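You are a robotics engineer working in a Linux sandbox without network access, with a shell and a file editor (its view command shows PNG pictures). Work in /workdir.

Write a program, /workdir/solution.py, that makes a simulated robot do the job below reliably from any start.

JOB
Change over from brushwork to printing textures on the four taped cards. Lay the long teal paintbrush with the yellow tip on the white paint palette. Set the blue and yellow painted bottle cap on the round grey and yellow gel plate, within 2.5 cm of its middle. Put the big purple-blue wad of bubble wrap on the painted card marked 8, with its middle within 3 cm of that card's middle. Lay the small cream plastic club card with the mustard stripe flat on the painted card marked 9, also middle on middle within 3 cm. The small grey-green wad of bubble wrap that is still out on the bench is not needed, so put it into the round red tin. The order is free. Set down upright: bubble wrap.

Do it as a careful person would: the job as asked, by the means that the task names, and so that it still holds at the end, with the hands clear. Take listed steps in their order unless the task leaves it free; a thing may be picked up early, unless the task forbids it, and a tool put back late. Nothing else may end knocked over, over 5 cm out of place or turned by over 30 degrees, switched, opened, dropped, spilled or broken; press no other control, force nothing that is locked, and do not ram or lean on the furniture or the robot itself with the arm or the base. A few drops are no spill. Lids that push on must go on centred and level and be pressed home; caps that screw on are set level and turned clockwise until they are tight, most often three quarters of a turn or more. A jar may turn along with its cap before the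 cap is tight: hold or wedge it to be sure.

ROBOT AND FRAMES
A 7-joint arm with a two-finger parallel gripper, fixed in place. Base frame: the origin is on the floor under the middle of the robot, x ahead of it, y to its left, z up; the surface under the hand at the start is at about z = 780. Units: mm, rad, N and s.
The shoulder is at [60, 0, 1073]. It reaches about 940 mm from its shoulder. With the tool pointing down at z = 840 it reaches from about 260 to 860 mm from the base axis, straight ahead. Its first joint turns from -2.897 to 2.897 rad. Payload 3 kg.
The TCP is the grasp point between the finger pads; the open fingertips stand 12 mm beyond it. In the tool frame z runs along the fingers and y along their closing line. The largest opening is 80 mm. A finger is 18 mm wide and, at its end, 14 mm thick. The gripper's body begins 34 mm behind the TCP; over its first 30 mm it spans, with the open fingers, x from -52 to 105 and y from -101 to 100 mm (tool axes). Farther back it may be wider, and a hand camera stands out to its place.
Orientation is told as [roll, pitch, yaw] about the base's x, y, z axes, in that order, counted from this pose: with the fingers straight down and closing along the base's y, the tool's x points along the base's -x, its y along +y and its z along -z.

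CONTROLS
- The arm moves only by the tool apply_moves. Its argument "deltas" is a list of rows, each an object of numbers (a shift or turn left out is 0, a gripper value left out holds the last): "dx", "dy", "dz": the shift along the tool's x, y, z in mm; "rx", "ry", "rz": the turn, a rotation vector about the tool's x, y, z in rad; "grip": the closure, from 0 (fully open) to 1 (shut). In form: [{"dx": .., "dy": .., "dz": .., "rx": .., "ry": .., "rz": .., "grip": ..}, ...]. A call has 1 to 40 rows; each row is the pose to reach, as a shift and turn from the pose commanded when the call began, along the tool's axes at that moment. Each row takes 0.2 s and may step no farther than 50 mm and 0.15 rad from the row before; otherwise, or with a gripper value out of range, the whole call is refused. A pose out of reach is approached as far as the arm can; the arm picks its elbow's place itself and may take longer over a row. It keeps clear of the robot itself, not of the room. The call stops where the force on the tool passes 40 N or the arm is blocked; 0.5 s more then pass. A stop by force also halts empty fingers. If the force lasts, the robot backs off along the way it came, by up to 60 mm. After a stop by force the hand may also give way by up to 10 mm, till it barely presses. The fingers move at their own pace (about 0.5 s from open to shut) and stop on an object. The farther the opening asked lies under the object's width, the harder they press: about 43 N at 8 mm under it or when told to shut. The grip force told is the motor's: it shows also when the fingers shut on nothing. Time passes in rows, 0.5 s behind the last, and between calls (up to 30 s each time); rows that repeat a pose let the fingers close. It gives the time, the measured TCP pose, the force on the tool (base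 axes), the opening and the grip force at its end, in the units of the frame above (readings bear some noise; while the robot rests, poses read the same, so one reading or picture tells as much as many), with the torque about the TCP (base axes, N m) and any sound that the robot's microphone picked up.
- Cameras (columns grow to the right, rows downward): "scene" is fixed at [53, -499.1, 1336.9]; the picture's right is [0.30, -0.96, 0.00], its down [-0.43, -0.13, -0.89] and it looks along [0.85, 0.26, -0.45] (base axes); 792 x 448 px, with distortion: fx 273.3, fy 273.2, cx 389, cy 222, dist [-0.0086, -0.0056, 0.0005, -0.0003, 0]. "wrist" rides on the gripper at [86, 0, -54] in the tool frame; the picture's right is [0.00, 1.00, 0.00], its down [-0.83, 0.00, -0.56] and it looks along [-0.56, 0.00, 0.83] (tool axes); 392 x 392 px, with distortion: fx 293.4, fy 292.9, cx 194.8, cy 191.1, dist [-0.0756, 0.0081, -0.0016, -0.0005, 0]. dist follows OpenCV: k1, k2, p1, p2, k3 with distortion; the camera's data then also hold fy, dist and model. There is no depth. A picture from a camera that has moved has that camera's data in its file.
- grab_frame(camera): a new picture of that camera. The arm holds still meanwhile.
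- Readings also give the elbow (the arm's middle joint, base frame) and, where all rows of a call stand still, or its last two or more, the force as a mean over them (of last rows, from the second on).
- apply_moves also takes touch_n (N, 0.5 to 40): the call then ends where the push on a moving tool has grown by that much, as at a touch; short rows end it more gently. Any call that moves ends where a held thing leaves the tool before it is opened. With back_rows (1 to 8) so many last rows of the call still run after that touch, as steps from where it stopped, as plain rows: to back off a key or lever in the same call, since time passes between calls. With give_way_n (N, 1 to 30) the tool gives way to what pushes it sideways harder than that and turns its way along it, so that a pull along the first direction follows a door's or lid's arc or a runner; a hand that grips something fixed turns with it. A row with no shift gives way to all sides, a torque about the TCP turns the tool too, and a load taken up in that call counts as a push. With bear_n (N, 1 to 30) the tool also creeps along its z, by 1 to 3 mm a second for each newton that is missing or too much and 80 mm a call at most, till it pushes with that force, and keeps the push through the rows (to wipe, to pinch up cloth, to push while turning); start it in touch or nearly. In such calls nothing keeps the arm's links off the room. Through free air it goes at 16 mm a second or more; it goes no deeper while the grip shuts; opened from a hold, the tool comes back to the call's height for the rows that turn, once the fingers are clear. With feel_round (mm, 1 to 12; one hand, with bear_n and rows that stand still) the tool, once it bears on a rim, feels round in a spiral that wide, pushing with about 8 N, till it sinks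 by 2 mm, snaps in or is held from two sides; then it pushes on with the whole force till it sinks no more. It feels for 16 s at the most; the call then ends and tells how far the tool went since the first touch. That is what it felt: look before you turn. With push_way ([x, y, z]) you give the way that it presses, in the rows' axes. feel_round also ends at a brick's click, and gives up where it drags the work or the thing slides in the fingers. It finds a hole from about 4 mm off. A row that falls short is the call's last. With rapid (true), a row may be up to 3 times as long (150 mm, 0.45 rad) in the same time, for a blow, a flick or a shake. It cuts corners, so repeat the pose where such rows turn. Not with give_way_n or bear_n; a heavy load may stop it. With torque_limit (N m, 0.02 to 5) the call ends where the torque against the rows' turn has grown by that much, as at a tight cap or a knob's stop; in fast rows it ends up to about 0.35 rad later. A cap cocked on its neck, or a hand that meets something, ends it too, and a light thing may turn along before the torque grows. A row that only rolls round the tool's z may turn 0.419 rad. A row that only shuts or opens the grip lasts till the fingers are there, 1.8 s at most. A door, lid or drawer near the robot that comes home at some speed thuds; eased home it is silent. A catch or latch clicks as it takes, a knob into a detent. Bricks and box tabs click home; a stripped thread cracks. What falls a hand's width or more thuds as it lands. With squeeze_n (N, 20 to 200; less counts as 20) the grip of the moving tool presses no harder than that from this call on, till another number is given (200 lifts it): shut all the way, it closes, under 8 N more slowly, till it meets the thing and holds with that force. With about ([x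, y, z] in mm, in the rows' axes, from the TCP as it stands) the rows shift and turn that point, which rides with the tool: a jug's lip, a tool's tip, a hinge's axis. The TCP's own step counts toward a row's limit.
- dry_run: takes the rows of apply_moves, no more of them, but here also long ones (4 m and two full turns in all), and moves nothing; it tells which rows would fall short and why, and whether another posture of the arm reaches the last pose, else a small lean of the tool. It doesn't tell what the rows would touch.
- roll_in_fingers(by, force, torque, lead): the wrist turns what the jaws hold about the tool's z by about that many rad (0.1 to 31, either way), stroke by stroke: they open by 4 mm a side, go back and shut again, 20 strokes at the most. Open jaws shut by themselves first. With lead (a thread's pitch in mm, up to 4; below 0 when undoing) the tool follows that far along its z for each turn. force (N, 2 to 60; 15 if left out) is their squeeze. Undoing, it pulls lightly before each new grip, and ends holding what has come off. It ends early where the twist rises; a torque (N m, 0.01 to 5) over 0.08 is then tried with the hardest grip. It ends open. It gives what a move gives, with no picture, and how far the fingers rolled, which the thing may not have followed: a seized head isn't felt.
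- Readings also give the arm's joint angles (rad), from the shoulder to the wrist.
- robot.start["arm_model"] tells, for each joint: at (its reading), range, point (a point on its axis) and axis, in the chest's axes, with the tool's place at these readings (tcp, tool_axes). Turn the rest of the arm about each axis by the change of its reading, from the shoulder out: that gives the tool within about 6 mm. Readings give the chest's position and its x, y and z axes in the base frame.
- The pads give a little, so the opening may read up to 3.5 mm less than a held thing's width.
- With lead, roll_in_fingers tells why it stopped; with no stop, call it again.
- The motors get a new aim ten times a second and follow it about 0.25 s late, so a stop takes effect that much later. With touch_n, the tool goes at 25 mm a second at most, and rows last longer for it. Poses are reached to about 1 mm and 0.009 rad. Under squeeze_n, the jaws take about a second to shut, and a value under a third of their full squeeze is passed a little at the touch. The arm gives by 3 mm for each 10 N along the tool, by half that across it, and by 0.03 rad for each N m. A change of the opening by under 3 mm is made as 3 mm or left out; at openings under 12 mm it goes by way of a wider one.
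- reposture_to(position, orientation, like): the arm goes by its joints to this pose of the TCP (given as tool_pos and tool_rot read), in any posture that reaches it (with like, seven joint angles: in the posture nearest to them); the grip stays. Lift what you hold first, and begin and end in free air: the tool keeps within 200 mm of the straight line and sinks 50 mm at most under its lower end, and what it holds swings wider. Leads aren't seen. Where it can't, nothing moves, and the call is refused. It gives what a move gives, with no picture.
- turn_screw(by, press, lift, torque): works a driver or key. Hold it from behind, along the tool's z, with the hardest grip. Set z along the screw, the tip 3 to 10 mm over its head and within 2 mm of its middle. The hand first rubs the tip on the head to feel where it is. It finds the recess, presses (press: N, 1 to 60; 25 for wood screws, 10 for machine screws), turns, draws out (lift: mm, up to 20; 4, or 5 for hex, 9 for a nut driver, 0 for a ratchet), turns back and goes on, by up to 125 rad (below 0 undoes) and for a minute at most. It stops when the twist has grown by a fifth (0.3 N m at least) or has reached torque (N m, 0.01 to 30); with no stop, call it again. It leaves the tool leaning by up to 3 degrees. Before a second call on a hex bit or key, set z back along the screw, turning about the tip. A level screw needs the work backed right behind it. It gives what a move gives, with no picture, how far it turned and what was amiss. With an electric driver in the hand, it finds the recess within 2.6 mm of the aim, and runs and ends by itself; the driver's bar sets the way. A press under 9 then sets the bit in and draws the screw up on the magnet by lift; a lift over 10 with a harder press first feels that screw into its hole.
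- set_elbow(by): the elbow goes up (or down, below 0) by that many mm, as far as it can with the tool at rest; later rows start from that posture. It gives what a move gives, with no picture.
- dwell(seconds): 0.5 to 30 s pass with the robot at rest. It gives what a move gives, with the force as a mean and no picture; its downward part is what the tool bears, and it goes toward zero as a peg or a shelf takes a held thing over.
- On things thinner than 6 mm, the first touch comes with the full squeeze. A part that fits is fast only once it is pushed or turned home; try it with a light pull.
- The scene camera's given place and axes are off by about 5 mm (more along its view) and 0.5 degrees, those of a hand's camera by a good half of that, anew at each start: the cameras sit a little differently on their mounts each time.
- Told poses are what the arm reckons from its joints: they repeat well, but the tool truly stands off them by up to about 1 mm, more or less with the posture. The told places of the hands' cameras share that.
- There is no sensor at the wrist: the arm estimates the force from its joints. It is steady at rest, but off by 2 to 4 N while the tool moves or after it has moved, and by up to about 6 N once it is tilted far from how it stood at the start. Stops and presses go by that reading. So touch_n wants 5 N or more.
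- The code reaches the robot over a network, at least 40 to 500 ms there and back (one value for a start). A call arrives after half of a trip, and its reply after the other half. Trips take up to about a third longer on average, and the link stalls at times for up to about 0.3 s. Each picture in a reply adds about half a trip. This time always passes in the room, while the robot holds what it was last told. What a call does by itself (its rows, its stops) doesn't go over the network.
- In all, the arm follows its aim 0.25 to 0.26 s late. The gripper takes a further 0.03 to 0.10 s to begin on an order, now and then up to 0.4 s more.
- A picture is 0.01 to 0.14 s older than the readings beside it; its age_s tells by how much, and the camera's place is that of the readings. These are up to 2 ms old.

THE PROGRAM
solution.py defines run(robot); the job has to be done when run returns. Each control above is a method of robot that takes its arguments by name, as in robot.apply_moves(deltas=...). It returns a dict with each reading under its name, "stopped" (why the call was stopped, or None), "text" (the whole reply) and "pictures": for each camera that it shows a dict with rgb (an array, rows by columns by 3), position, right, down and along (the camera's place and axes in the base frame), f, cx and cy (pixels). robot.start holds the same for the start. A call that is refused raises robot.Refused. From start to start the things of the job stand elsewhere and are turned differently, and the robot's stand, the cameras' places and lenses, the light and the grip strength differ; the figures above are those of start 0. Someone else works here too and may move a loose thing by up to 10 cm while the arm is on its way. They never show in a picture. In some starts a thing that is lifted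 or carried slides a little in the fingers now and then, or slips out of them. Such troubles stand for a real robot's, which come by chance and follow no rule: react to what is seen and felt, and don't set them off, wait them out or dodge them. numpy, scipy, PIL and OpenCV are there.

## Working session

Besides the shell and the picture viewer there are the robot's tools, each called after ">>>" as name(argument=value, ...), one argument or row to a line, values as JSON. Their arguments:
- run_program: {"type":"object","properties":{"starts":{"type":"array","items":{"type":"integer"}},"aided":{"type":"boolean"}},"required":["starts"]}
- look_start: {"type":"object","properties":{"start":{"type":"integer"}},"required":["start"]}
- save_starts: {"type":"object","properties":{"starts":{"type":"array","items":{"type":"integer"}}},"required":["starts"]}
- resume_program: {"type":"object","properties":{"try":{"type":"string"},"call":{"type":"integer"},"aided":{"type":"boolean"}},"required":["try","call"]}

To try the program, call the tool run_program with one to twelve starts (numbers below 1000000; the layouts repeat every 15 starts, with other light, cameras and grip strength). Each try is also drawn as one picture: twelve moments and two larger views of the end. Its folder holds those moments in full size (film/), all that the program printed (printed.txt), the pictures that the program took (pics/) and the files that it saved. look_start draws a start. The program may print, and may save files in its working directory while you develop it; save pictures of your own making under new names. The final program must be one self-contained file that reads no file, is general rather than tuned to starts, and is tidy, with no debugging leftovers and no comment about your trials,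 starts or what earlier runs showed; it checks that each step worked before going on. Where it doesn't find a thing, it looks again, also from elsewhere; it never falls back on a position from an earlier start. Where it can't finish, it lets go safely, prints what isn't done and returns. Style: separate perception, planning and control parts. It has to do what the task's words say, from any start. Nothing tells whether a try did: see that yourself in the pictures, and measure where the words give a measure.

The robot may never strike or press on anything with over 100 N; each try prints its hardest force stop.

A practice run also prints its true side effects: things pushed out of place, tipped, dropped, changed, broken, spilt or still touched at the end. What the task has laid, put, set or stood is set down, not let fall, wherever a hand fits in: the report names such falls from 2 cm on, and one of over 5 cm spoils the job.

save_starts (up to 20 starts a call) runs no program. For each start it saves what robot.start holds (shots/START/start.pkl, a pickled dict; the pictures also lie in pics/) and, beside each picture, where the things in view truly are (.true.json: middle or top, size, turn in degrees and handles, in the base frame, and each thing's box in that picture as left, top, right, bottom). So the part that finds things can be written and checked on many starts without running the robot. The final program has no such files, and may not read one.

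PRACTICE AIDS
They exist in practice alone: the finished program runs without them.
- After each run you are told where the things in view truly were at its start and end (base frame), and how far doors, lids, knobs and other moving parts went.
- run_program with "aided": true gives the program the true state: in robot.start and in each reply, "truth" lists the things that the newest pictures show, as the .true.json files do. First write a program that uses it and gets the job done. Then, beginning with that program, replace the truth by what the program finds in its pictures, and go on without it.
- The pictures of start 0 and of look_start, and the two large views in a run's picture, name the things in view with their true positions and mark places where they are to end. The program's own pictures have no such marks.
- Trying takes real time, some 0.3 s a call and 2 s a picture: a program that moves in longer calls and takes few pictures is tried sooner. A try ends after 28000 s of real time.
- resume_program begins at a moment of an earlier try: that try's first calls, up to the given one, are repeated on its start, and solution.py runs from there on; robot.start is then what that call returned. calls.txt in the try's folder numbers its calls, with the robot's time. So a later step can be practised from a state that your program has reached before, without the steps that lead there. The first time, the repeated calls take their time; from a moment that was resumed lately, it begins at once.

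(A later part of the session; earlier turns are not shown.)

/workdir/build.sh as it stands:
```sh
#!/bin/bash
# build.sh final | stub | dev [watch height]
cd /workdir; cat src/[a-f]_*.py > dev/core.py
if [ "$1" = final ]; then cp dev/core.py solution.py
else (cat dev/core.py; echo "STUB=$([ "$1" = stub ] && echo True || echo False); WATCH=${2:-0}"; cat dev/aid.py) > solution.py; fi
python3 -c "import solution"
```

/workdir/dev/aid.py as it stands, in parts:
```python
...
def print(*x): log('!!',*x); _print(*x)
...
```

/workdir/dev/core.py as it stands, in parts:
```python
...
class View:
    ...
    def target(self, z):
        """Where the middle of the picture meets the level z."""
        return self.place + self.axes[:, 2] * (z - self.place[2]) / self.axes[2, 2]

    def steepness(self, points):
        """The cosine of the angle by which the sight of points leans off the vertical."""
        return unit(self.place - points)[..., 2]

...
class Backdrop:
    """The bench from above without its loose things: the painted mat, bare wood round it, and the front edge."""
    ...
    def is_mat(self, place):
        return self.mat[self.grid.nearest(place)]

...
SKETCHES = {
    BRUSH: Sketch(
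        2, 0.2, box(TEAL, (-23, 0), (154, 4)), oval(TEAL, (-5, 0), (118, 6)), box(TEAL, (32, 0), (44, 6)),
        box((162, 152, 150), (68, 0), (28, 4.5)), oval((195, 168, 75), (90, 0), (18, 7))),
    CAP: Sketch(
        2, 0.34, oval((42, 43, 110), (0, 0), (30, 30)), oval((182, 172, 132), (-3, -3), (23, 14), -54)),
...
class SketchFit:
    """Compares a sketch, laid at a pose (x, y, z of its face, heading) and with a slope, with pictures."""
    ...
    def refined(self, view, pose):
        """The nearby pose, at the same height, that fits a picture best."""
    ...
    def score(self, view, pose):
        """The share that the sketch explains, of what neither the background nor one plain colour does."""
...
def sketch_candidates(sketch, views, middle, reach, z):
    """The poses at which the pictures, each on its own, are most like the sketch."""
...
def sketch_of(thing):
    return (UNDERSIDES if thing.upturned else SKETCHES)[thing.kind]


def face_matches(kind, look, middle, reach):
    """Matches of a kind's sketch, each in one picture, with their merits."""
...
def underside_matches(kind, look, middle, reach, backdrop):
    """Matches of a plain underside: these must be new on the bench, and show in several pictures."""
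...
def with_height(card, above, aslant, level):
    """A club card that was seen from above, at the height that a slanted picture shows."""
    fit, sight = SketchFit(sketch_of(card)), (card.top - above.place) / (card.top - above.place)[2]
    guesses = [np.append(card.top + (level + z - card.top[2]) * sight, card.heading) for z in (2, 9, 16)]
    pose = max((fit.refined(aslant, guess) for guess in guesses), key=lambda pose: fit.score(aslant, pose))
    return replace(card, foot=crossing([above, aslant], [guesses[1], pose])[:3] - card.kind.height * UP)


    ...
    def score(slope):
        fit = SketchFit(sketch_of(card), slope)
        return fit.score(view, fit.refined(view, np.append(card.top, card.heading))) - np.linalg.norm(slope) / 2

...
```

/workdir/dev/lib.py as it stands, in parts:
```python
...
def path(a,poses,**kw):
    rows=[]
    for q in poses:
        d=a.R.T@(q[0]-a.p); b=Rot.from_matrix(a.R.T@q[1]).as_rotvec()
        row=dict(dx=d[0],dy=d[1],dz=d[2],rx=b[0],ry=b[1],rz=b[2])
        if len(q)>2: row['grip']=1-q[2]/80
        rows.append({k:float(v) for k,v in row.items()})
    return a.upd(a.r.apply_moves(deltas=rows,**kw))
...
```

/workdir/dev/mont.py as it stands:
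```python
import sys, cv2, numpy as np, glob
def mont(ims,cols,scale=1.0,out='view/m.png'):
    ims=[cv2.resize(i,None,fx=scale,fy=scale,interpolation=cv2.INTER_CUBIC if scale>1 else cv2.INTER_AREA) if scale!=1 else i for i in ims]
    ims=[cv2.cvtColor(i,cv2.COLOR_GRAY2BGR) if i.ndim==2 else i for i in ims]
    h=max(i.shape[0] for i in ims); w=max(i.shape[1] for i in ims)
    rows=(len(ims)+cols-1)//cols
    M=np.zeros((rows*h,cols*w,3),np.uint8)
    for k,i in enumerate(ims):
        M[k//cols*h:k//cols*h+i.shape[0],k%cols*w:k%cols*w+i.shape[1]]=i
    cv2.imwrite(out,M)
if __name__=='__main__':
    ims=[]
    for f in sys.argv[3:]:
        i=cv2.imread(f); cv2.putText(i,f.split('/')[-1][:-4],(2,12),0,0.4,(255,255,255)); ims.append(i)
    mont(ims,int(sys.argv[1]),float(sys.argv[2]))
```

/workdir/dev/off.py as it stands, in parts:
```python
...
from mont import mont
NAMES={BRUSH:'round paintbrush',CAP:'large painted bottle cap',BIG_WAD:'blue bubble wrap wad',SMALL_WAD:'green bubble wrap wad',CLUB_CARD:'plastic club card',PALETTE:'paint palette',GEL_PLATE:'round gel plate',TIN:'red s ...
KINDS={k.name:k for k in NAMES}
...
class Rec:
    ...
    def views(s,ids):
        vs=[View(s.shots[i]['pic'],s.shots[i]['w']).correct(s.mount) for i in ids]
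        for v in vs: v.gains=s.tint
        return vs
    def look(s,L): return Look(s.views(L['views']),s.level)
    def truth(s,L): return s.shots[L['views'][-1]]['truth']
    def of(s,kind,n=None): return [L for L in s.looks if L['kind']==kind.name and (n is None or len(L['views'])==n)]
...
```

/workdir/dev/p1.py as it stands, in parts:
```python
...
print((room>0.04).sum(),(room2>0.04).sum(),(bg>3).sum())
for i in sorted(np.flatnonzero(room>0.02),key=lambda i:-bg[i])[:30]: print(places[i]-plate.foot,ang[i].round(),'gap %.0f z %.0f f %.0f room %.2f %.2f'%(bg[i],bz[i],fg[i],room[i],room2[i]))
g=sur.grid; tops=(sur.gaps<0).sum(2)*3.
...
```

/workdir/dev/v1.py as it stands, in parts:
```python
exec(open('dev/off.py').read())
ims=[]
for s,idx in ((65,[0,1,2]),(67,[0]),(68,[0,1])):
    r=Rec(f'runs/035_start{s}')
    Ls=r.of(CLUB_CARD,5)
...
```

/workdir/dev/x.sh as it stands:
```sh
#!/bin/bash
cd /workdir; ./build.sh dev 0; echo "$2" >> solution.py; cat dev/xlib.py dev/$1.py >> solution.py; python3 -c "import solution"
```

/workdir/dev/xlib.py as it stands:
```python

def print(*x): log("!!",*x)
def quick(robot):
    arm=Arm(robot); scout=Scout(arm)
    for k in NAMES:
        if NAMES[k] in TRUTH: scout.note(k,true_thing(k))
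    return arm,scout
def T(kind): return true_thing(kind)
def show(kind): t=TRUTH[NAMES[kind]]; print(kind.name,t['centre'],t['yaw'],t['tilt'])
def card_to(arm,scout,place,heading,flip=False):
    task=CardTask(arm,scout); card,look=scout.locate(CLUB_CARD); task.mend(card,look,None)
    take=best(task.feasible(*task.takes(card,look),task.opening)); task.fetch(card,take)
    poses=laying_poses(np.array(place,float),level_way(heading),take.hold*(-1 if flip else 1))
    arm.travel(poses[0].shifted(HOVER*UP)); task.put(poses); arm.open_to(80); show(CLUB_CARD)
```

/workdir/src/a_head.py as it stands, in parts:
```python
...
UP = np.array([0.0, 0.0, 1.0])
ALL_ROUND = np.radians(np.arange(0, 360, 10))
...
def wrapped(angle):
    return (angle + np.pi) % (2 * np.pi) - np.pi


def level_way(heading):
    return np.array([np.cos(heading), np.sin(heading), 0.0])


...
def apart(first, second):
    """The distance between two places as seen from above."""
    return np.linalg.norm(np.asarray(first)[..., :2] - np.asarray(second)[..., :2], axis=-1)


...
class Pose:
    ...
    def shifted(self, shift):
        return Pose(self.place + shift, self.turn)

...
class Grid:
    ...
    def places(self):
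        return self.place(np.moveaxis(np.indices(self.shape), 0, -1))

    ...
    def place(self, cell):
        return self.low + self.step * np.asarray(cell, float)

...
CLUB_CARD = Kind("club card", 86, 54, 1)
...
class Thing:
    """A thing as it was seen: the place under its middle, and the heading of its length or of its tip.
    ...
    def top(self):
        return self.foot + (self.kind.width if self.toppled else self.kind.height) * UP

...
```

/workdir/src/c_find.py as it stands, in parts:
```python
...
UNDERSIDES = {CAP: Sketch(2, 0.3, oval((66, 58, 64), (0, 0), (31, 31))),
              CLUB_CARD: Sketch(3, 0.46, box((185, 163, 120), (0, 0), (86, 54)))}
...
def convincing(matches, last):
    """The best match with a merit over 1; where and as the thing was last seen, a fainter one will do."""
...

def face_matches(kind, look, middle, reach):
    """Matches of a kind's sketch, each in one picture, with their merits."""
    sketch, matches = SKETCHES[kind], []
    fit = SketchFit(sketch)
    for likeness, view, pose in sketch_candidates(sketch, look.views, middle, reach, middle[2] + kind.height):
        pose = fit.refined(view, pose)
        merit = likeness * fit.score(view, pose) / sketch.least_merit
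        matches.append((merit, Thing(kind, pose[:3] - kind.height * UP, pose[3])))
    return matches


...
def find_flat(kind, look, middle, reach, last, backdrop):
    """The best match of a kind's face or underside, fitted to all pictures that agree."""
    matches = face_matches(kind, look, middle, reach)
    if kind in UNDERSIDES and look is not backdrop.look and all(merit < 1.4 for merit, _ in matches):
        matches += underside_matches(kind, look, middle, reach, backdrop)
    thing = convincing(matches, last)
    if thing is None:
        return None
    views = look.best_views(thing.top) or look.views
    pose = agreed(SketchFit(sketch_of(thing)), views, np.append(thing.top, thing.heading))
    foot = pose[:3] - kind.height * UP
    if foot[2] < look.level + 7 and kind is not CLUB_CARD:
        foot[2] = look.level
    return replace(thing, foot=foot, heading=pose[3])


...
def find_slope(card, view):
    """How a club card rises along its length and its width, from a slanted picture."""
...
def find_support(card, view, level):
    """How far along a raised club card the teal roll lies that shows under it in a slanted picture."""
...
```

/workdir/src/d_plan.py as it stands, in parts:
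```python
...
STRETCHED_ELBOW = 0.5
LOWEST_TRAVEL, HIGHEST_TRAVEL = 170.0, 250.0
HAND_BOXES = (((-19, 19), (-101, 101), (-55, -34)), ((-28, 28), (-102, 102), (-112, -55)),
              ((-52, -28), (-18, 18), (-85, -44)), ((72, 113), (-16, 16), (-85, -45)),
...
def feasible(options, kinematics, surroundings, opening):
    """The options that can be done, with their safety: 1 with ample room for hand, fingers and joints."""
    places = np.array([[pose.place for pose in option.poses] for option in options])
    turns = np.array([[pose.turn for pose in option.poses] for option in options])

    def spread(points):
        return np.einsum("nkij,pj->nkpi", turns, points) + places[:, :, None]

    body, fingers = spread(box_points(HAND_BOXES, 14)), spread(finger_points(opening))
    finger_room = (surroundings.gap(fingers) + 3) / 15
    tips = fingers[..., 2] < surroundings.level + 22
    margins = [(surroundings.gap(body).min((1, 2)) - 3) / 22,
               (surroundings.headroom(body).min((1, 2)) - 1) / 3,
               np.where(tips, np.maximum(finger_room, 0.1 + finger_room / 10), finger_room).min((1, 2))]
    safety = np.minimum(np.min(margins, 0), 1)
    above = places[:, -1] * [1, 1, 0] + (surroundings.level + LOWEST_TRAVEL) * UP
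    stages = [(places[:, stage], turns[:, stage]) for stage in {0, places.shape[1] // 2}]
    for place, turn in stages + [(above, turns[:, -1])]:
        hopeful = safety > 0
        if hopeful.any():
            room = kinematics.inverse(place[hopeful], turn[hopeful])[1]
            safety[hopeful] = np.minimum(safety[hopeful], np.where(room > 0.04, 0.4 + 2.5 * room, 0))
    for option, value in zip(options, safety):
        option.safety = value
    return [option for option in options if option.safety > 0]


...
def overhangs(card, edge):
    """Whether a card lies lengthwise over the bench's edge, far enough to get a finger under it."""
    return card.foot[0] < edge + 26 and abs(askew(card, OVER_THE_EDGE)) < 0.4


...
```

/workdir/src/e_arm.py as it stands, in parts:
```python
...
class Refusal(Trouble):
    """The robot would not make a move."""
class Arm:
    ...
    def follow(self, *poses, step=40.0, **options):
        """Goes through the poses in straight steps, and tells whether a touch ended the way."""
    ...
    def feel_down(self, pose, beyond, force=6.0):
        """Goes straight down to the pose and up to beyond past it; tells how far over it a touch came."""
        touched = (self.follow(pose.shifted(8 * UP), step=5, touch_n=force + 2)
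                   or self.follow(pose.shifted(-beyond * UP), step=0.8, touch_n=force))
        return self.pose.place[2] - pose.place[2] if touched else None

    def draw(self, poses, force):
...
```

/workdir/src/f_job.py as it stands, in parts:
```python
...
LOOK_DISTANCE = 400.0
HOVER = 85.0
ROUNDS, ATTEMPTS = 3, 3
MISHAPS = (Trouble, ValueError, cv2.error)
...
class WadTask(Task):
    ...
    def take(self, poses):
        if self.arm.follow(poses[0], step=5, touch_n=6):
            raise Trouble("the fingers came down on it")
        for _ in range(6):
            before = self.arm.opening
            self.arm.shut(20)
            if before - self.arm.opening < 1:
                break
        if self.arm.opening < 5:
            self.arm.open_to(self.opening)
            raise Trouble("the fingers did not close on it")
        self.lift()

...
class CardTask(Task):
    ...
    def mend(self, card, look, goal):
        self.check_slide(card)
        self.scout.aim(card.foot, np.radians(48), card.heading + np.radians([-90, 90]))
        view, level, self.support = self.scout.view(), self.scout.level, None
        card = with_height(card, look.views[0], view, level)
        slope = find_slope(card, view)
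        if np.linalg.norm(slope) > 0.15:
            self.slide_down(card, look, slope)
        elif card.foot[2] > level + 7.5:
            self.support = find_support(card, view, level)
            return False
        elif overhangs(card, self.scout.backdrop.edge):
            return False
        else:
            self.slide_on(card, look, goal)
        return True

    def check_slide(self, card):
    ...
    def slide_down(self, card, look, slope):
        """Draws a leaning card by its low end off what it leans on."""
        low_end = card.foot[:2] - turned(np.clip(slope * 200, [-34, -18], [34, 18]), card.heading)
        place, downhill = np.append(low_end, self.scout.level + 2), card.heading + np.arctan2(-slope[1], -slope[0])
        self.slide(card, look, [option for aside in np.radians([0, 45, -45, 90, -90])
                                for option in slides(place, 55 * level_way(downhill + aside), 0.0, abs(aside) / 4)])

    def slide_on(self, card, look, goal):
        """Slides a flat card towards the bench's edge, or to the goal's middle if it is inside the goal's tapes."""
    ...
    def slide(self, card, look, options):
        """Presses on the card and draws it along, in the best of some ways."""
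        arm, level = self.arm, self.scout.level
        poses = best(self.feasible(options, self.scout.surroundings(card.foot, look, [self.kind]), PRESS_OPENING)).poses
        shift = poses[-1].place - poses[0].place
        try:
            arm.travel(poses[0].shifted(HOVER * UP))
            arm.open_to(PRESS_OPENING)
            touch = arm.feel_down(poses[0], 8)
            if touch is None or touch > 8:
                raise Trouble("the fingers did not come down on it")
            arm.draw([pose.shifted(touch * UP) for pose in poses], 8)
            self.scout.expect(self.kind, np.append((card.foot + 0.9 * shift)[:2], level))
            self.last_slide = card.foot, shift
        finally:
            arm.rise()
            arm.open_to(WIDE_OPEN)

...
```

View /workdir/view/m.png

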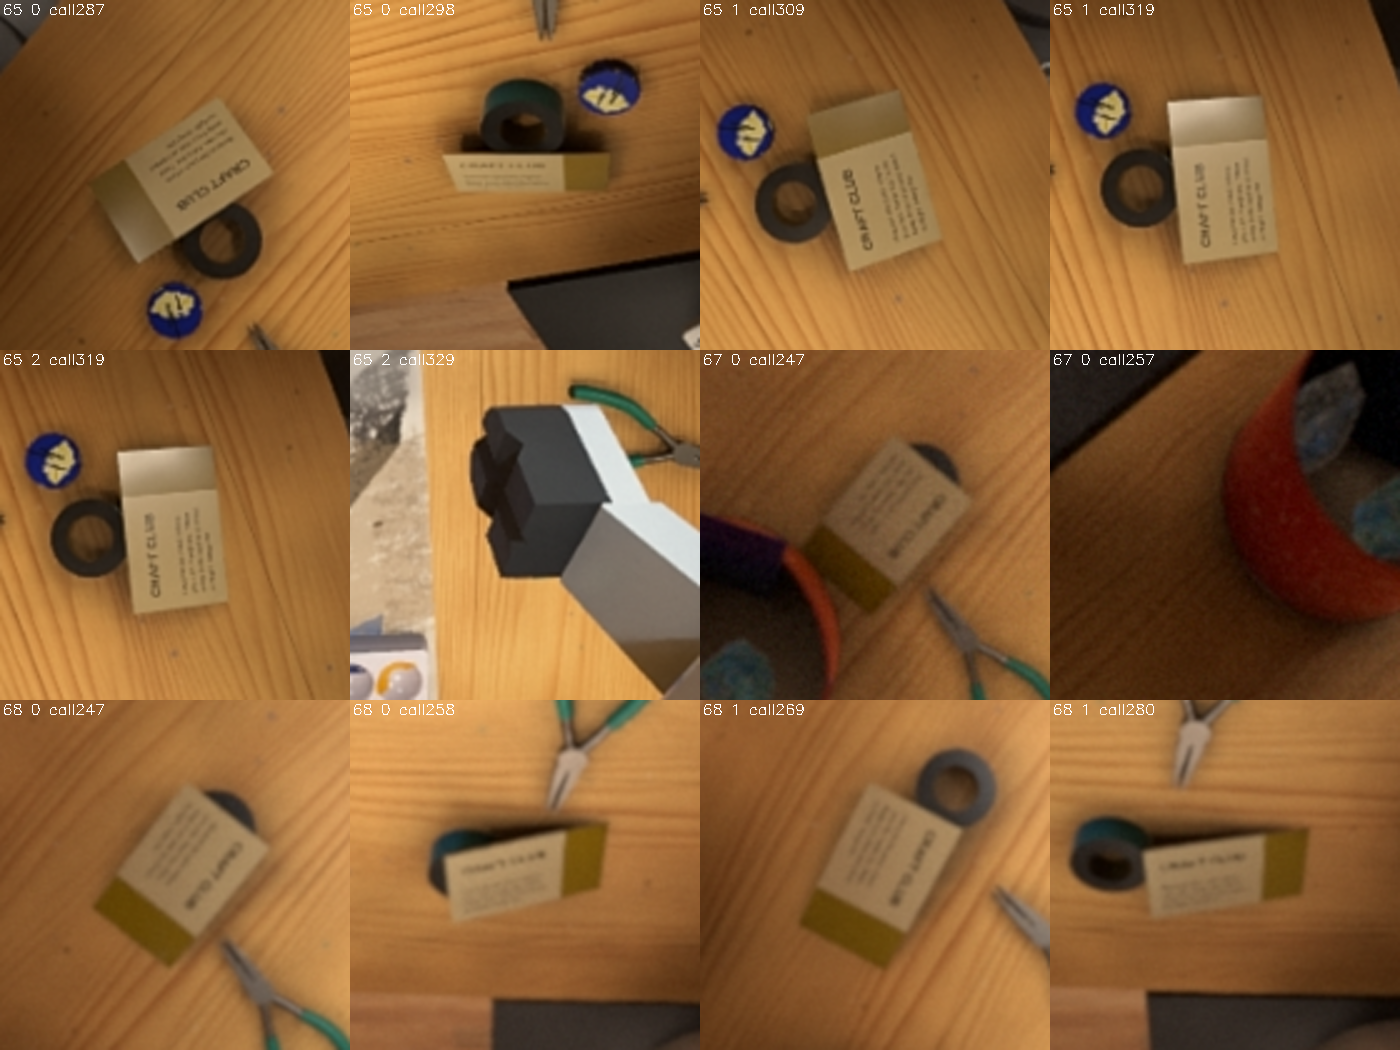

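```bash
cd /workdir; cat > dev/v2.py <<'E'
exec(open('dev/off.py').read())
for s,idx in ((65,[0,2,3]),(67,[0]),(68,[0,1])):
    r=Rec(f'runs/035_start{s}')
    Ls=r.of(CLUB_CARD,5)
    for i in idx:
        L=Ls[i]; look=r.look(L); t=r.truth(L)['plastic club card']
        sketch=SKETCHES[CLUB_CARD]; fit=SketchFit(sketch); print(s,i,t['centre'],t['yaw'],t['tilt'],L['middle'])
        for likeness,view,pose in sketch_candidates(sketch,look.views,L['middle'],170,L['middle'][2]+1)[:7]:
            p=fit.refined(view,pose); print('   ',look.views.index(view),'%.2f %.2f'%(likeness,fit.score(view,p)),p[:3].round(),np.degrees(wrapped(p[3])).round())
E
python3 dev/v2.py
```

```text
65 0 [344.0, 131.0, 790.0] -106.0 20 [344. 131. 780.]
    4 0.50 0.32 [343. 132. 781.] -107.0
    3 0.49 0.13 [345. 132. 781.] -106.0
    1 0.43 0.01 [343. 131. 781.] -108.0
    2 0.38 0.57 [339. 106. 781.] -106.0
    0 0.35 -0.74 [344. 132. 781.] -108.0
    2 0.33 0.04 [353. 153. 781.] 74.0
    2 0.33 -0.39 [336. 149. 781.] 165.0
65 2 [339.0, 131.0, 789.0] -104.0 18 [342.35 131.26 780.42]
    4 0.46 0.11 [339. 131. 781.] -105.0
    3 0.41 -0.34 [341. 131. 781.] -104.0
    0 0.41 0.52 [334. 106. 781.] -104.0
    2 0.37 0.07 [347. 153. 781.] 76.0
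    0 0.34 -0.13 [345. 154. 781.] 77.0
    1 0.32 0.03 [344. 154. 781.] 77.0
    3 0.31 -1.24 [335. 109. 781.] -106.0
65 3 [339.0, 131.0, 789.0] -104.0 18 [334.1  107.14 786.86]
    4 0.50 0.34 [339. 131. 788.] -104.0
    3 0.50 0.33 [341. 131. 788.] -104.0
    2 0.38 0.49 [334. 108. 788.] -105.0
    0 0.36 -0.61 [333. 108. 788.] -105.0
    2 0.35 -0.06 [346. 154. 788.] 77.0
    1 0.34 -0.02 [344. 154. 788.] 77.0
    0 0.33 -0.96 [339. 132. 788.] -105.0
67 0 [330.0, 246.0, 793.0] -90.0 17 [330. 246. 780.]
    4 0.46 0.31 [331. 249. 781.] -90.0
    1 0.46 0.29 [331. 247. 781.] -89.0
    0 0.45 0.30 [333. 248. 781.] -91.0
    2 0.45 0.23 [333. 247. 781.] -91.0
    3 0.41 0.12 [335. 249. 781.] -87.0
    0 0.30 -0.49 [166. 249. 781.] -1.0
    1 0.29 -0.44 [167. 258. 781.] 2.0
68 0 [381.0, 196.0, 793.0] -88.0 17 [381. 196. 780.]
    4 0.55 0.76 [381. 198. 781.] -87.0
    3 0.54 0.76 [383. 197. 781.] -90.0
    0 0.54 0.74 [382. 197. 781.] -89.0
    1 0.54 0.76 [381. 196. 781.] -87.0
    2 0.53 0.67 [383. 195. 781.] -89.0
    4 0.29 -2.08 [383. 136. 781.] 91.0
    1 0.28 -2.08 [383. 136. 781.] 91.0
68 1 [363.0, 160.0, 789.0] -88.0 11 [358.82 152.59 779.82]
    1 0.54 0.62 [363. 160. 781.] -87.0
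    2 0.53 0.65 [364. 160. 781.] -88.0
    4 0.53 0.55 [363. 161. 781.] -87.0
    0 0.53 0.55 [363. 161. 781.] -87.0
    3 0.51 0.52 [364. 161. 781.] -88.0
    1 0.27 -5.32 [215. 238. 781.] -3.0
    0 0.27 -4.30 [214. 234. 781.] -4.0
```

```bash
cd /workdir; for d in runs/03[245]*; do [ -f $d/log.txt ] && echo $d $(grep "find club card" $d/log.txt | head -3 | awk '{print $4,$5,$6,"|"}'); done; grep "find" runs/035_start67/log.txt | head -12 | cut -c1-150; cat dev/w1.py | head -60
```

```text
runs/032_start39 13 m2.19 r0.00 | 5 m2.32 r-5.80 | 1 m1.05 r-3.73 |
runs/032_start55 13 m2.18 r0.95 | 5 m1.87 r-2.30 | 5 m2.26 r-2.36 |
runs/032_start60 13 m2.30 r0.77 | 5 m2.48 r-1.81 | 1 m0.71 r-2.25 |
runs/032_start61 13 m2.00 r0.77 | 5 m2.51 r-1.88 | 1 m0.39 r-1.65 |
runs/032_start62 13 m1.66 r0.00 | 5 m2.19 r-2.57 | 1 m0.92 r-3.62 |
runs/032_start64 13 m2.19 r0.00 | 5 m2.08 r0.06 | 1 m0.78 r-1.56 |
runs/034_start65 13 m1.91 r0.79 | 5 m2.40 r-2.22 | 1 m1.66 r-6.29 |
runs/034_start66 13 m1.91 r-1.44 | 5 m2.22 r-1.96 | 1 m1.17 r-3.22 |
runs/034_start67 13 m1.90 r0.00 | 5 m1.66 r-0.25 | 5 m1.63 r-0.47 |
runs/035_start65 13 m1.92 r0.65 | 5 m1.14 r0.08 | 5 m1.93 r0.00 |
runs/035_start67 13 m1.84 r0.00 | 5 m0.75 r-0.65 | 13 m0.40 r0.00 |
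runs/035_start68 13 m2.06 r-0.19 | 5 m2.18 r-3.11 | 5 m1.82 r-2.22 |
runs/035_start69 13 m2.21 r1.00 | 5 m2.06 r-0.82 | 5 m2.56 r0.00 |
  find paintbrush 13 m2.02 r0.00 [632.6 244.6 780.3] 75  true [632. 242. 782.] 75 err 2.7 t16.2
  find bottle cap 13 m1.70 r0.65 [366.4 502.6 780.3] -18  true [364. 501. 780.] -18 err 2.9 t4.6
  find club card 13 m1.84 r0.00 [332.  288.5 785. ] -90  true [330. 287. 796.] -90 err 2.5 t3.2
  find palette 13 m5.29 r0.00 [626.9 398.3 780.3] 1  true [625. 397. 782.] 1 err 2.3 t4.3
  find gel plate 13 m6.21 r0.00 [775.9 416.4 780.3] -90  true [774. 415. 782.] -90 err 2.4 t3.5
  find red tin 13 m2.52 r0.00 [299.6 138.7 780.3] 0  true [298. 137. 780.] 94 err 2.3 t2.8
  find card marked 8 13 m2.37 r0.52 [777.3 244.9 780.3] -90  true [775. 243. 782.] -90 err 3.0 t4.1
  find card marked 9 13 m2.02 r-3.04 [679.7  90.3 780.3] -90  true [678.  88. 782.] -90 err 2.9 t5.7
  find purple-blue wad 13 m2.01 r0.77 [459.  302.9 780.3] 0  true [458. 301. 780.] -36 err 2.1 t6.8
  find grey-green wad 13 m1.85 r0.48 [230.1 313.6 780.3] 0  true [227. 312. 780.] -39 err 3.5 t5.0
  find grey-green wad 5 m1.91 r0.04 [227.9 313.5 780.3] 0  true [227. 312. 780.] -39 err 1.8 t5.5
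  find red tin 5 m5.35 r-4.53 [299.6 138.3 780.3] 0  true [298. 137. 780.] 94 err 2.1 t4.1
exec(open('/workdir/dev/off.py').read())
cv2.setNumThreads(1)
mode=sys.argv[1]; kinds=[k for k in SKETCHES if any(a in k.name for a in sys.argv[2].split(','))]
dirs=sorted(glob.glob('runs/01[014]*')); 
if len(sys.argv)>3: dirs=[d for d in dirs if d.split('start')[1] in sys.argv[3].split(',')]
for kind in kinds:
  rows=[]
  for d in dirs:
    R=Rec(d)
    Ls=R.of(kind,13)[:1] if mode=='s' else R.of(kind,5)[:1] if mode=='r' else R.of(kind,5)[-1:]
    for L in Ls:
        th=true_thing(kind,R.truth(L)); t0=time.process_time()
        f,merit,sc,tried=find_flat(kind,R.look(L),L['middle'],L['reach'] if mode=='s' else 130)
        if f is None or apart(f.foot,th.foot)>12: print('  MISS',kind.name,R.start,f and f.foot,merit,th.foot); continue
        riv=max([m for m,p in tried if apart(p,th.foot)>30],default=0)
        rows.append([merit,riv,np.sort(sc)[-2:].mean(),*turned(f.foot[:2]-th.foot[:2],-th.heading),f.foot[2]-th.foot[2],np.degrees(wrapped(f.heading-th.heading))*(kind is not TIN),time.process_time()-t0])
  rows=np.array(rows); print(mode,kind.name,len(rows),'merit rival score du dv dz dh t'); print(np.percentile(rows,[0,50,100],axis=0))
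```

```bash
cd /workdir; cat > dev/v3.py <<'E'
exec(open('dev/off.py').read())
cv2.setNumThreads(1)
for d in sorted(glob.glob('runs/03[25]*')):
    r=Rec(d); Ls=r.of(CLUB_CARD,13); bd=Backdrop(r.look(r.looks[0]))
    for L in Ls[:5]:
        t=r.truth(L)['plastic club card']; pal=np.array(r.truth(L)['paint palette']['centre'])-[675,247,0]
        ms=face_matches(CLUB_CARD,r.look(L),L['middle'],L['reach'])
        print(d,[(round(m,2),(th.foot-pal)[:2].round().tolist(),bool(bd.is_mat(th.foot))) for m,th in ms if m>0.3 and apart(th.foot,t['centre'])>30], 'true %.2f'%max([m for m,th in ms if apart(th.foot,t['centre'])<30],default=0))
E
python3 dev/v3.py | sed 's/np.float64//g'
```

```text
runs/032_start39 [] true 2.19
runs/032_start55 [] true 2.18
runs/032_start60 [((0.77), [941.0, -105.0], True)] true 2.30
runs/032_start61 [((0.77), [943.0, -103.0], True)] true 2.00
runs/032_start62 [] true 1.66
runs/032_start64 [] true 2.19
runs/035_start65 [((0.65), [944.0, -104.0], True)] true 1.92
runs/035_start67 [] true 1.84
runs/035_start67 [] true 0.40
runs/035_start67 [((0.56), [944.0, -102.0], True)] true 0.98
runs/035_start67 [((0.35), [944.0, -104.0], True)] true 0.00
runs/035_start67 [] true 0.74
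runs/035_start68 [] true 2.06
runs/035_start69 [] true 2.21
```

```bash
cd /workdir; cat > dev/v4.py <<'E'
exec(open('dev/off.py').read())
cv2.setNumThreads(1)
for d in sorted(glob.glob('runs/03[1245]*')):
    if not os.path.exists(d+'/rec.pkl'): continue
    r=Rec(d)
    for L in r.of(CLUB_CARD,5):
        k=L['views'][-1]+1
        if not L['thing'] or k>=len(r.shots): continue
        t=r.truth(L)['plastic club card']; v=r.views([k])[0]; foot=L['thing'][0]
        if not 0.55<v.steepness(foot)<0.8 or apart(v.target(780),foot)>20: continue
        card=Thing(CLUB_CARD,foot,L['thing'][1],upturned=t['tilt']>90); look=r.look(L)
        c2=with_height(card,look.views[0],v,r.level)
        def score(slope):
            fit = SketchFit(sketch_of(c2), slope)
            return fit.score(v, fit.refined(v, np.append(c2.top, c2.heading)))
        slopes = [s * level_way(h)[:2] for s in (0.1, 0.2, 0.3) for h in ALL_ROUND[::3]]
        sc=np.array([score(s) for s in slopes]).reshape(3,-1)
        print(d[5:],'true z',t['centre'][2],'tilt',t['tilt'],'| look %.1f aslant %.1f'%(foot[2]+1,c2.top[2]),'err %.0f'%apart(c2.foot,t['centre']),'flat %.2f'%score(np.zeros(2)),sc.max(1),sc.argmax(1)*30)
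E
python3 dev/v4.py
```

```text
031_start58 true z 797.0 tilt 0 | look 797.5 aslant 795.1 err 2 flat 0.60 [0.57 0.53 0.47] [90 60 60]
031_start61 true z 797.0 tilt 0 | look 798.3 aslant 796.0 err 1 flat 0.60 [0.55 0.53 0.46] [90 60 60]
031_start63 true z 797.0 tilt 0 | look 796.8 aslant 799.0 err 3 flat 0.55 [0.53 0.53 0.47] [90 90 60]
032_start39 true z 797.0 tilt 0 | look 794.8 aslant 795.7 err 1 flat 0.73 [0.71 0.69 0.57] [60 60 30]
032_start55 true z 797.0 tilt 0 | look 787.4 aslant 795.0 err 2 flat 0.65 [0.64 0.63 0.47] [90 60 30]
032_start55 true z 797.0 tilt 0 | look 796.8 aslant 794.8 err 2 flat 0.66 [0.64 0.62 0.48] [90 60 30]
032_start60 true z 797.0 tilt 0 | look 796.5 aslant 795.9 err 1 flat 0.57 [0.58 0.56 0.52] [60 60 60]
032_start61 true z 797.0 tilt 0 | look 796.2 aslant 795.6 err 1 flat 0.60 [0.56 0.53 0.47] [90 60 60]
032_start62 true z 797.0 tilt 0 | look 796.4 aslant 795.2 err 1 flat 0.32 [0.3  0.22 0.13] [30 30 60]
032_start64 true z 797.0 tilt 0 | look 796.2 aslant 796.1 err 1 flat 0.44 [0.44 0.41 0.36] [30 60 60]
034_start65 true z 797.0 tilt 0 | look 795.9 aslant 796.7 err 2 flat 0.46 [0.45 0.37 0.24] [120 150 120]
034_start65 true z 797.0 tilt 0 | look 795.7 aslant 796.8 err 2 flat 0.47 [0.47 0.4  0.27] [150 150 120]
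034_start65 true z 797.0 tilt 0 | look 794.7 aslant 796.9 err 2 flat 0.46 [0.47 0.4  0.32] [120 150 120]
034_start66 true z 797.0 tilt 0 | look 797.8 aslant 794.8 err 2 flat 0.33 [0.33 0.3  0.23] [60 60 60]
034_start67 true z 794.0 tilt 18 | look 792.7 aslant 796.4 err 2 flat 0.06 [0.25 0.39 0.44] [150 150 180]
034_start67 true z 794.0 tilt 18 | look 792.9 aslant 796.1 err 2 flat 0.02 [0.21 0.36 0.42] [120 150 180]
034_start67 true z 794.0 tilt 18 | look 790.1 aslant 796.4 err 2 flat 0.05 [0.24 0.39 0.44] [150 150 180]
035_start65 true z 790.0 tilt 20 | look 781.0 aslant 800.0 err 20 flat -2.16 [-1.96 -1.63 -0.86] [ 60  60 120]
035_start65 true z 789.0 tilt 18 | look 787.9 aslant 797.6 err 18 flat -1.72 [-1.45 -0.93 -0.39] [90 90 90]
035_start65 true z 781.0 tilt 0 | look 779.2 aslant 779.6 err 1 flat 0.25 [0.35 0.31 0.17] [60 60 30]
035_start65 true z 781.0 tilt 0 | look 780.0 aslant 779.9 err 1 flat 0.21 [0.32 0.29 0.16] [60 60 60]
035_start68 true z 793.0 tilt 17 | look 792.3 aslant 795.1 err 1 flat 0.24 [0.43 0.57 0.61] [150 150 180]
035_start68 true z 789.0 tilt 11 | look 788.0 aslant 787.9 err 0 flat 0.36 [0.56 0.6  0.6 ] [150 150 150]
035_start68 true z 789.0 tilt 11 | look 788.2 aslant 787.8 err 1 flat 0.36 [0.56 0.59 0.59] [150 150 150]
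035_start68 true z 789.0 tilt 11 | look 786.0 aslant 787.8 err 1 flat 0.34 [0.54 0.58 0.58] [150 150 150]
035_start69 true z 794.0 tilt 18 | look 794.2 aslant 797.0 err 0 flat 0.04 [0.23 0.34 0.42] [150 150 180]
035_start69 true z 789.0 tilt 12 | look 788.3 aslant 790.1 err 0 flat 0.21 [0.49 0.57 0.53] [150 180 150]
035_start69 true z 781.0 tilt 0 | look 781.0 aslant 780.7 err 1 flat -0.31 [-0.14 -0.17 -0.25] [60 30 30]
035_start69 true z 781.0 tilt 0 | look 780.8 aslant 780.9 err 0 flat 0.31 [0.34 0.29 0.26] [120 120  90]
035_start69 true z 781.0 tilt 0 | look 780.8 aslant 781.9 err 1 flat 0.18 [0.3  0.36 0.36] [60 60 60]
035_start69 true z 781.0 tilt 0 | look 779.5 aslant 781.1 err 1 flat 0.54 [0.57 0.52 0.4 ] [60 60 60]
035_start69 true z 781.0 tilt 0 | look 779.1 aslant 780.3 err 1 flat 0.90 [0.89 0.84 0.75] [60 60 90]
035_start69 true z 781.0 tilt 0 | look 781.9 aslant 780.8 err 1 flat 0.34 [0.46 0.47 0.4 ] [60 60 60]
035_start69 true z 781.0 tilt 0 | look 778.9 aslant 780.9 err 1 flat 0.45 [0.53 0.52 0.49] [60 60 60]
035_start69 true z 781.0 tilt 0 | look 779.0 aslant 779.5 err 1 flat 0.84 [0.85 0.78 0.71] [300 300 300]
035_start69 true z 781.0 tilt 0 | look 779.8 aslant 780.0 err 1 flat 0.89 [0.88 0.84 0.77] [270 270 300]
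035_start69 true z 781.0 tilt 0 | look 781.9 aslant 780.3 err 0 flat 0.88 [0.88 0.81 0.74] [120  90 120]
```

```bash
cd /workdir; python3 - <<'E'
def sub(p,a,b):
    s=open(p).read(); assert s.count(a)==1,(p,a,s.count(a)); open(p,'w').write(s.replace(a,b))
sub('src/f_job.py','''        slope = find_slope(card, view)
        if np.linalg.norm(slope) > 0.15:
            self.slide_down(card, look, slope)
        elif card.foot[2] > level + 7.5:
            self.support = find_support(card, view, level)
            return False
        elif overhangs(card, self.scout.backdrop.edge):
            return False
        else:
            self.slide_on(card, look, goal)
        return True
''','''        if card.foot[2] < level + 4.5:
            if overhangs(card, self.scout.backdrop.edge):
                return False
            self.slide_on(card, look, goal)
            return True
        slope = find_slope(card, view)
        if np.linalg.norm(slope) > 0.15 or card.foot[2] < level + 11:
            self.slide_down(card, look, slope)
            return True
        self.support = find_support(card, view, level)
        return False
''')
sub('src/f_job.py','55 * level_way(downhill','70 * level_way(downhill')
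sub('src/f_job.py','if touch is None or touch > 8:','if touch is None or touch > card.foot[2] - level + 8:')
sub('src/f_job.py','''        if self.arm.follow(poses[0], step=5, touch_n=6):
''','''        if self.arm.feel_down(poses[0], 0) is not None:
''')
sub('src/f_job.py','HOVER = 85.0\n','')
sub('src/d_plan.py','LOWEST_TRAVEL, HIGHEST_TRAVEL = 170.0, 250.0\n','HOVER, LOWEST_TRAVEL, HIGHEST_TRAVEL = 85.0, 170.0, 250.0\n')
sub('src/d_plan.py','''stages + [(above, turns[:, -1])]:''','''stages + [(places[:, 0] + HOVER * UP, turns[:, 0]), (above, turns[:, -1])]:''')
sub('src/e_arm.py','''        touched = (self.follow(pose.shifted(8 * UP), step=5, touch_n=force + 2)
                   or self.follow(pose.shifted(-beyond * UP), step=0.8, touch_n=force))
        return self.pose.place[2] - pose.place[2] if touched else None
''','''        for stage, step, limit in ((8, 5, force + 2), (-beyond, 0.8, force)):
            if self.follow(pose.shifted(stage * UP), step=step, touch_n=limit):
                return self.pose.place[2] - pose.place[2]
            if np.linalg.norm(self.pose.place - pose.place - stage * UP) > 6:
                self.refused.append(pose)
                raise Refusal("the arm does not reach there")
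        return None
''')
sub('src/c_find.py','''def face_matches(kind, look, middle, reach):
    """Matches of a kind's sketch, each in one picture, with their merits."""
''','''def face_matches(kind, look, middle, reach, backdrop):
    """Matches of a kind's sketch, each in one picture, with their merits; off the mat nothing is like the club card."""
''')
sub('src/c_find.py','''        merit = likeness * fit.score(view, pose) / sketch.least_merit
''','''        least = sketch.least_merit * (0.7 if kind is CLUB_CARD and not backdrop.is_mat(pose) else 1)
        merit = likeness * fit.score(view, pose) / least
''')
sub('src/c_find.py','''    matches = face_matches(kind, look, middle, reach)''','''    matches = face_matches(kind, look, middle, reach, backdrop)''')
E
grep -n "touch_n" runs/032_start6[01]/log.txt | sed -n 1,24p | cut -c1-170
```

```text
runs/032_start60/log.txt:21:51 apply [411.2, 320.6, 831.9] [0. 0. 0.] F [0.0, 0.1, 2.7] w 64.0 0.1 {'touch_n': 6}  
runs/032_start60/log.txt:32:60 apply [410.5, -183.0, 845.7] [-0.   -0.   -0.52] F [0.5, -1.0, 2.1] w 17.6 16.2 {'touch_n': 7} stopped in row 16: the force on the tool cha
runs/032_start60/log.txt:48:100 apply [680.9, 90.7, 803.4] [ 0.   -0.14  1.31] F [-0.3, -1.4, 1.4] w 31.8 0.1 {'touch_n': 8.0}  
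runs/032_start60/log.txt:49:101 apply [680.8, 90.6, 795.4] [ 0.   -0.14  1.31] F [-0.1, -1.6, 4.0] w 31.8 0.0 {'touch_n': 6.0} stopped in row 14: the force on the tool ch
runs/032_start60/log.txt:59:108 apply [674.1, 245.6, 816.5] [ 0.   -0.14  0.02] F [0.9, 1.7, 1.9] w 6.7 23.2 {'touch_n': 8.0}  
runs/032_start60/log.txt:61:109 apply [674.4, 245.8, 808.4] [ 0.   -0.14  0.02] F [-0.9, 0.2, 2.0] w 6.7 22.6 {'touch_n': 6.0} stopped in row 16: the force on the tool ch
runs/032_start60/log.txt:77:150 apply [468.9, 160.0, 833.2] [ 0. -0.  0.] F [1.8, -1.6, 2.4] w 79.9 0.1 {'touch_n': 6}  
runs/032_start60/log.txt:89:158 apply [824.2, 91.7, 841.4] [-0.  0. -0.] F [0.2, -0.3, 2.6] w 39.6 15.5 {'touch_n': 7}  
runs/032_start60/log.txt:91:159 apply [824.0, 92.0, 833.8] [-0.  0. -0.] F [-0.7, -0.3, 6.4] w 39.6 15.6 {'touch_n': 5}  
runs/032_start60/log.txt:106:199 apply [449.1, 430.6, 803.8] [0.   0.14 0.  ] F [-0.8, -1.2, 1.0] w 44.8 0.1 {'touch_n': 8.0}  
runs/032_start60/log.txt:107:200 apply [448.6, 430.2, 793.6] [0.   0.14 0.  ] F [-0.2, -1.0, 4.1] w 44.8 0.1 {'touch_n': 6.0} stopped in row 17: the force on the tool cha
runs/032_start60/log.txt:125:232 apply [450.1, 428.5, 804.1] [0.   0.14 0.  ] F [0.0, -0.3, 2.4] w 44.9 0.1 {'touch_n': 8.0}  
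runs/032_start60/log.txt:126:233 apply [449.7, 428.8, 793.4] [-0.    0.14 -0.  ] F [0.0, 0.5, -0.3] w 44.9 0.1 {'touch_n': 6.0} stopped in row 18: the force on the tool c
runs/032_start60/log.txt:138:240 apply [823.1, 263.7, 808.6] [0.   0.15 2.27] F [-1.8, -0.1, 2.0] w 29.7 22.7 {'touch_n': 8.0}  
runs/032_start60/log.txt:140:241 apply [823.5, 263.5, 802.7] [0.   0.14 2.27] F [-0.6, -1.7, 0.9] w 29.7 23.2 {'touch_n': 6.0} stopped in row 14: the force on the tool ch
runs/032_start60/log.txt:159:286 apply [379.6, 177.8, 810.5] [ 0.49 -0.   -3.14] F [-0.3, -0.7, 2.4] w 22.3 0.2 {'touch_n': 7}  
runs/032_start60/log.txt:160:287 apply [379.6, 177.2, 802.9] [ 0.49 -0.   -3.14] F [-0.3, -2.6, 1.2] w 22.3 0.0 {'touch_n': 5} stopped in row 14: the force on the tool ch
runs/032_start60/log.txt:182:299 apply [727.4, -81.7, 851.3] [0.7 0.  0. ] F [0.3, -1.4, 3.3] w 0.8 22.8 {'touch_n': 7}  
runs/032_start60/log.txt:184:300 apply [727.6, -81.9, 842.8] [0.7 0.  0. ] F [0.8, -0.3, 4.3] w 0.8 23.1 {'touch_n': 5} stopped in row 16: the force on the tool changed b
runs/032_start61/log.txt:24:51 apply [322.7, 481.4, 833.0] [ 0.   -0.    0.52] F [-0.4, 1.9, 2.0] w 64.0 0.0 {'touch_n': 6}  
runs/032_start61/log.txt:35:60 apply [376.6, -217.3, 844.0] [ 0.   -0.   -1.05] F [-1.0, 0.5, 0.5] w 18.9 17.4 {'touch_n': 7}  
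runs/032_start61/log.txt:37:61 apply [377.3, -217.8, 838.0] [-0.    0.   -1.04] F [-1.6, 2.1, 1.2] w 18.9 17.5 {'touch_n': 5} stopped in row 12: the force on the tool cha
runs/032_start61/log.txt:52:101 apply [632.4, 91.6, 804.6] [ 0.   -0.28  1.31] F [-0.7, 1.2, -0.1] w 32.0 0.0 {'touch_n': 8.0}  
runs/032_start61/log.txt:53:102 apply [632.2, 91.9, 796.1] [-0.   -0.28  1.31] F [-0.2, 1.5, 1.5] w 32.0 0.1 {'touch_n': 6.0} stopped in row 15: the force on the tool cha
```

```bash
cd /workdir; cat > dev/v5.py <<'E'
exec(open('dev/off.py').read())
cv2.setNumThreads(1)
for d in sorted(glob.glob('runs/031*63')+glob.glob('runs/029*')+glob.glob('runs/025*')+glob.glob('runs/031*58')):
    if not os.path.exists(d+'/rec.pkl'): continue
    try: r=Rec(d); bd=Backdrop(r.look(r.looks[0]))
    except Exception as e: print(d,e); continue
    for L in r.of(CLUB_CARD,5):
        t=r.truth(L)['plastic club card']
        if t['tilt']<90: continue
        ms=face_matches(CLUB_CARD,r.look(L),L['middle'],L['reach'],bd); us=underside_matches(CLUB_CARD,r.look(L),L['middle'],L['reach'],bd)
        print(d,t['centre'],'face %.2f under %.2f'%(max(m for m,_ in ms),max([m for m,_ in us],default=0)))
E
python3 dev/v5.py; dev/x.sh x9 "import os; S=int(os.getcwd().split('start')[-1]); DO_WADS=False; CARD='lean' if S<70 else 'mat'"
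```

```text
runs/031_start63 [521.0, 397.0, 781.0] face 0.99 under 1.18
runs/031_start63 [447.0, 431.0, 781.0] face 1.46 under 1.38
runs/031_start63 [382.0, 450.0, 781.0] face 0.16 under 1.49
runs/031_start63 [305.0, 454.0, 781.0] face -0.20 under 1.34Traceback (most recent call last):
  File "<string>", line 1, in <module>
    import solution
  File "/workdir/solution.py", line 1972, in <module>
    import os; S=int(os.getcwd().split('start')[-1]); DO_WADS=False; CARD='lean' if S<70 else 'mat'
                 ~~~^^^^^^^^^^^^^^^^^^^^^^^^^^^^^^^^
ValueError: invalid literal for int() with base 10: '/workdir'
```

```bash
cd /workdir; python3 - <<'E'
def sub(p,a,b):
    s=open(p).read(); assert s.count(a)==1,(p,a,s.count(a)); open(p,'w').write(s.replace(a,b))
sub('src/c_find.py','''def face_matches(kind, look, middle, reach, backdrop):
    """Matches of a kind's sketch, each in one picture, with their merits; off the mat nothing is like the club card."""
''','''def face_matches(kind, look, middle, reach):
    """Matches of a kind's sketch, each in one picture, with their merits."""
''')
sub('src/c_find.py','''        least = sketch.least_merit * (0.7 if kind is CLUB_CARD and not backdrop.is_mat(pose) else 1)
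        merit = likeness * fit.score(view, pose) / least
''','''        merit = likeness * fit.score(view, pose) / sketch.least_merit
''')
sub('src/c_find.py','''    """The best match of a kind's face or underside, fitted to all pictures that agree."""
    matches = face_matches(kind, look, middle, reach, backdrop)
    if kind in UNDERSIDES and look is not backdrop.look and all(merit < 1.4 for merit, _ in matches):
        matches += underside_matches(kind, look, middle, reach, backdrop)
    thing = convincing(matches, last)
''','''    """The best match of a kind's face or underside, fitted to all pictures that agree.

    Off the painted mat nothing looks like the club card's face, so there a fainter match will do for it.
    """
    faces, undersides = face_matches(kind, look, middle, reach), []
    if kind in UNDERSIDES and look is not backdrop.look and all(merit < 1.4 for merit, _ in faces):
        undersides = underside_matches(kind, look, middle, reach, backdrop)
    thing = convincing(faces + undersides, last)
    if thing is None and kind is CLUB_CARD:
        thing = convincing([(1.5 * merit, face) for merit, face in faces if not backdrop.is_mat(face.foot)], None)
''')
E
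dev/x.sh x9 "import os; S=int('0'+os.getcwd().partition('start')[2]); DO_WADS=False; CARD='lean' if S<70 else 'mat'"
```

```text
(no output)
```

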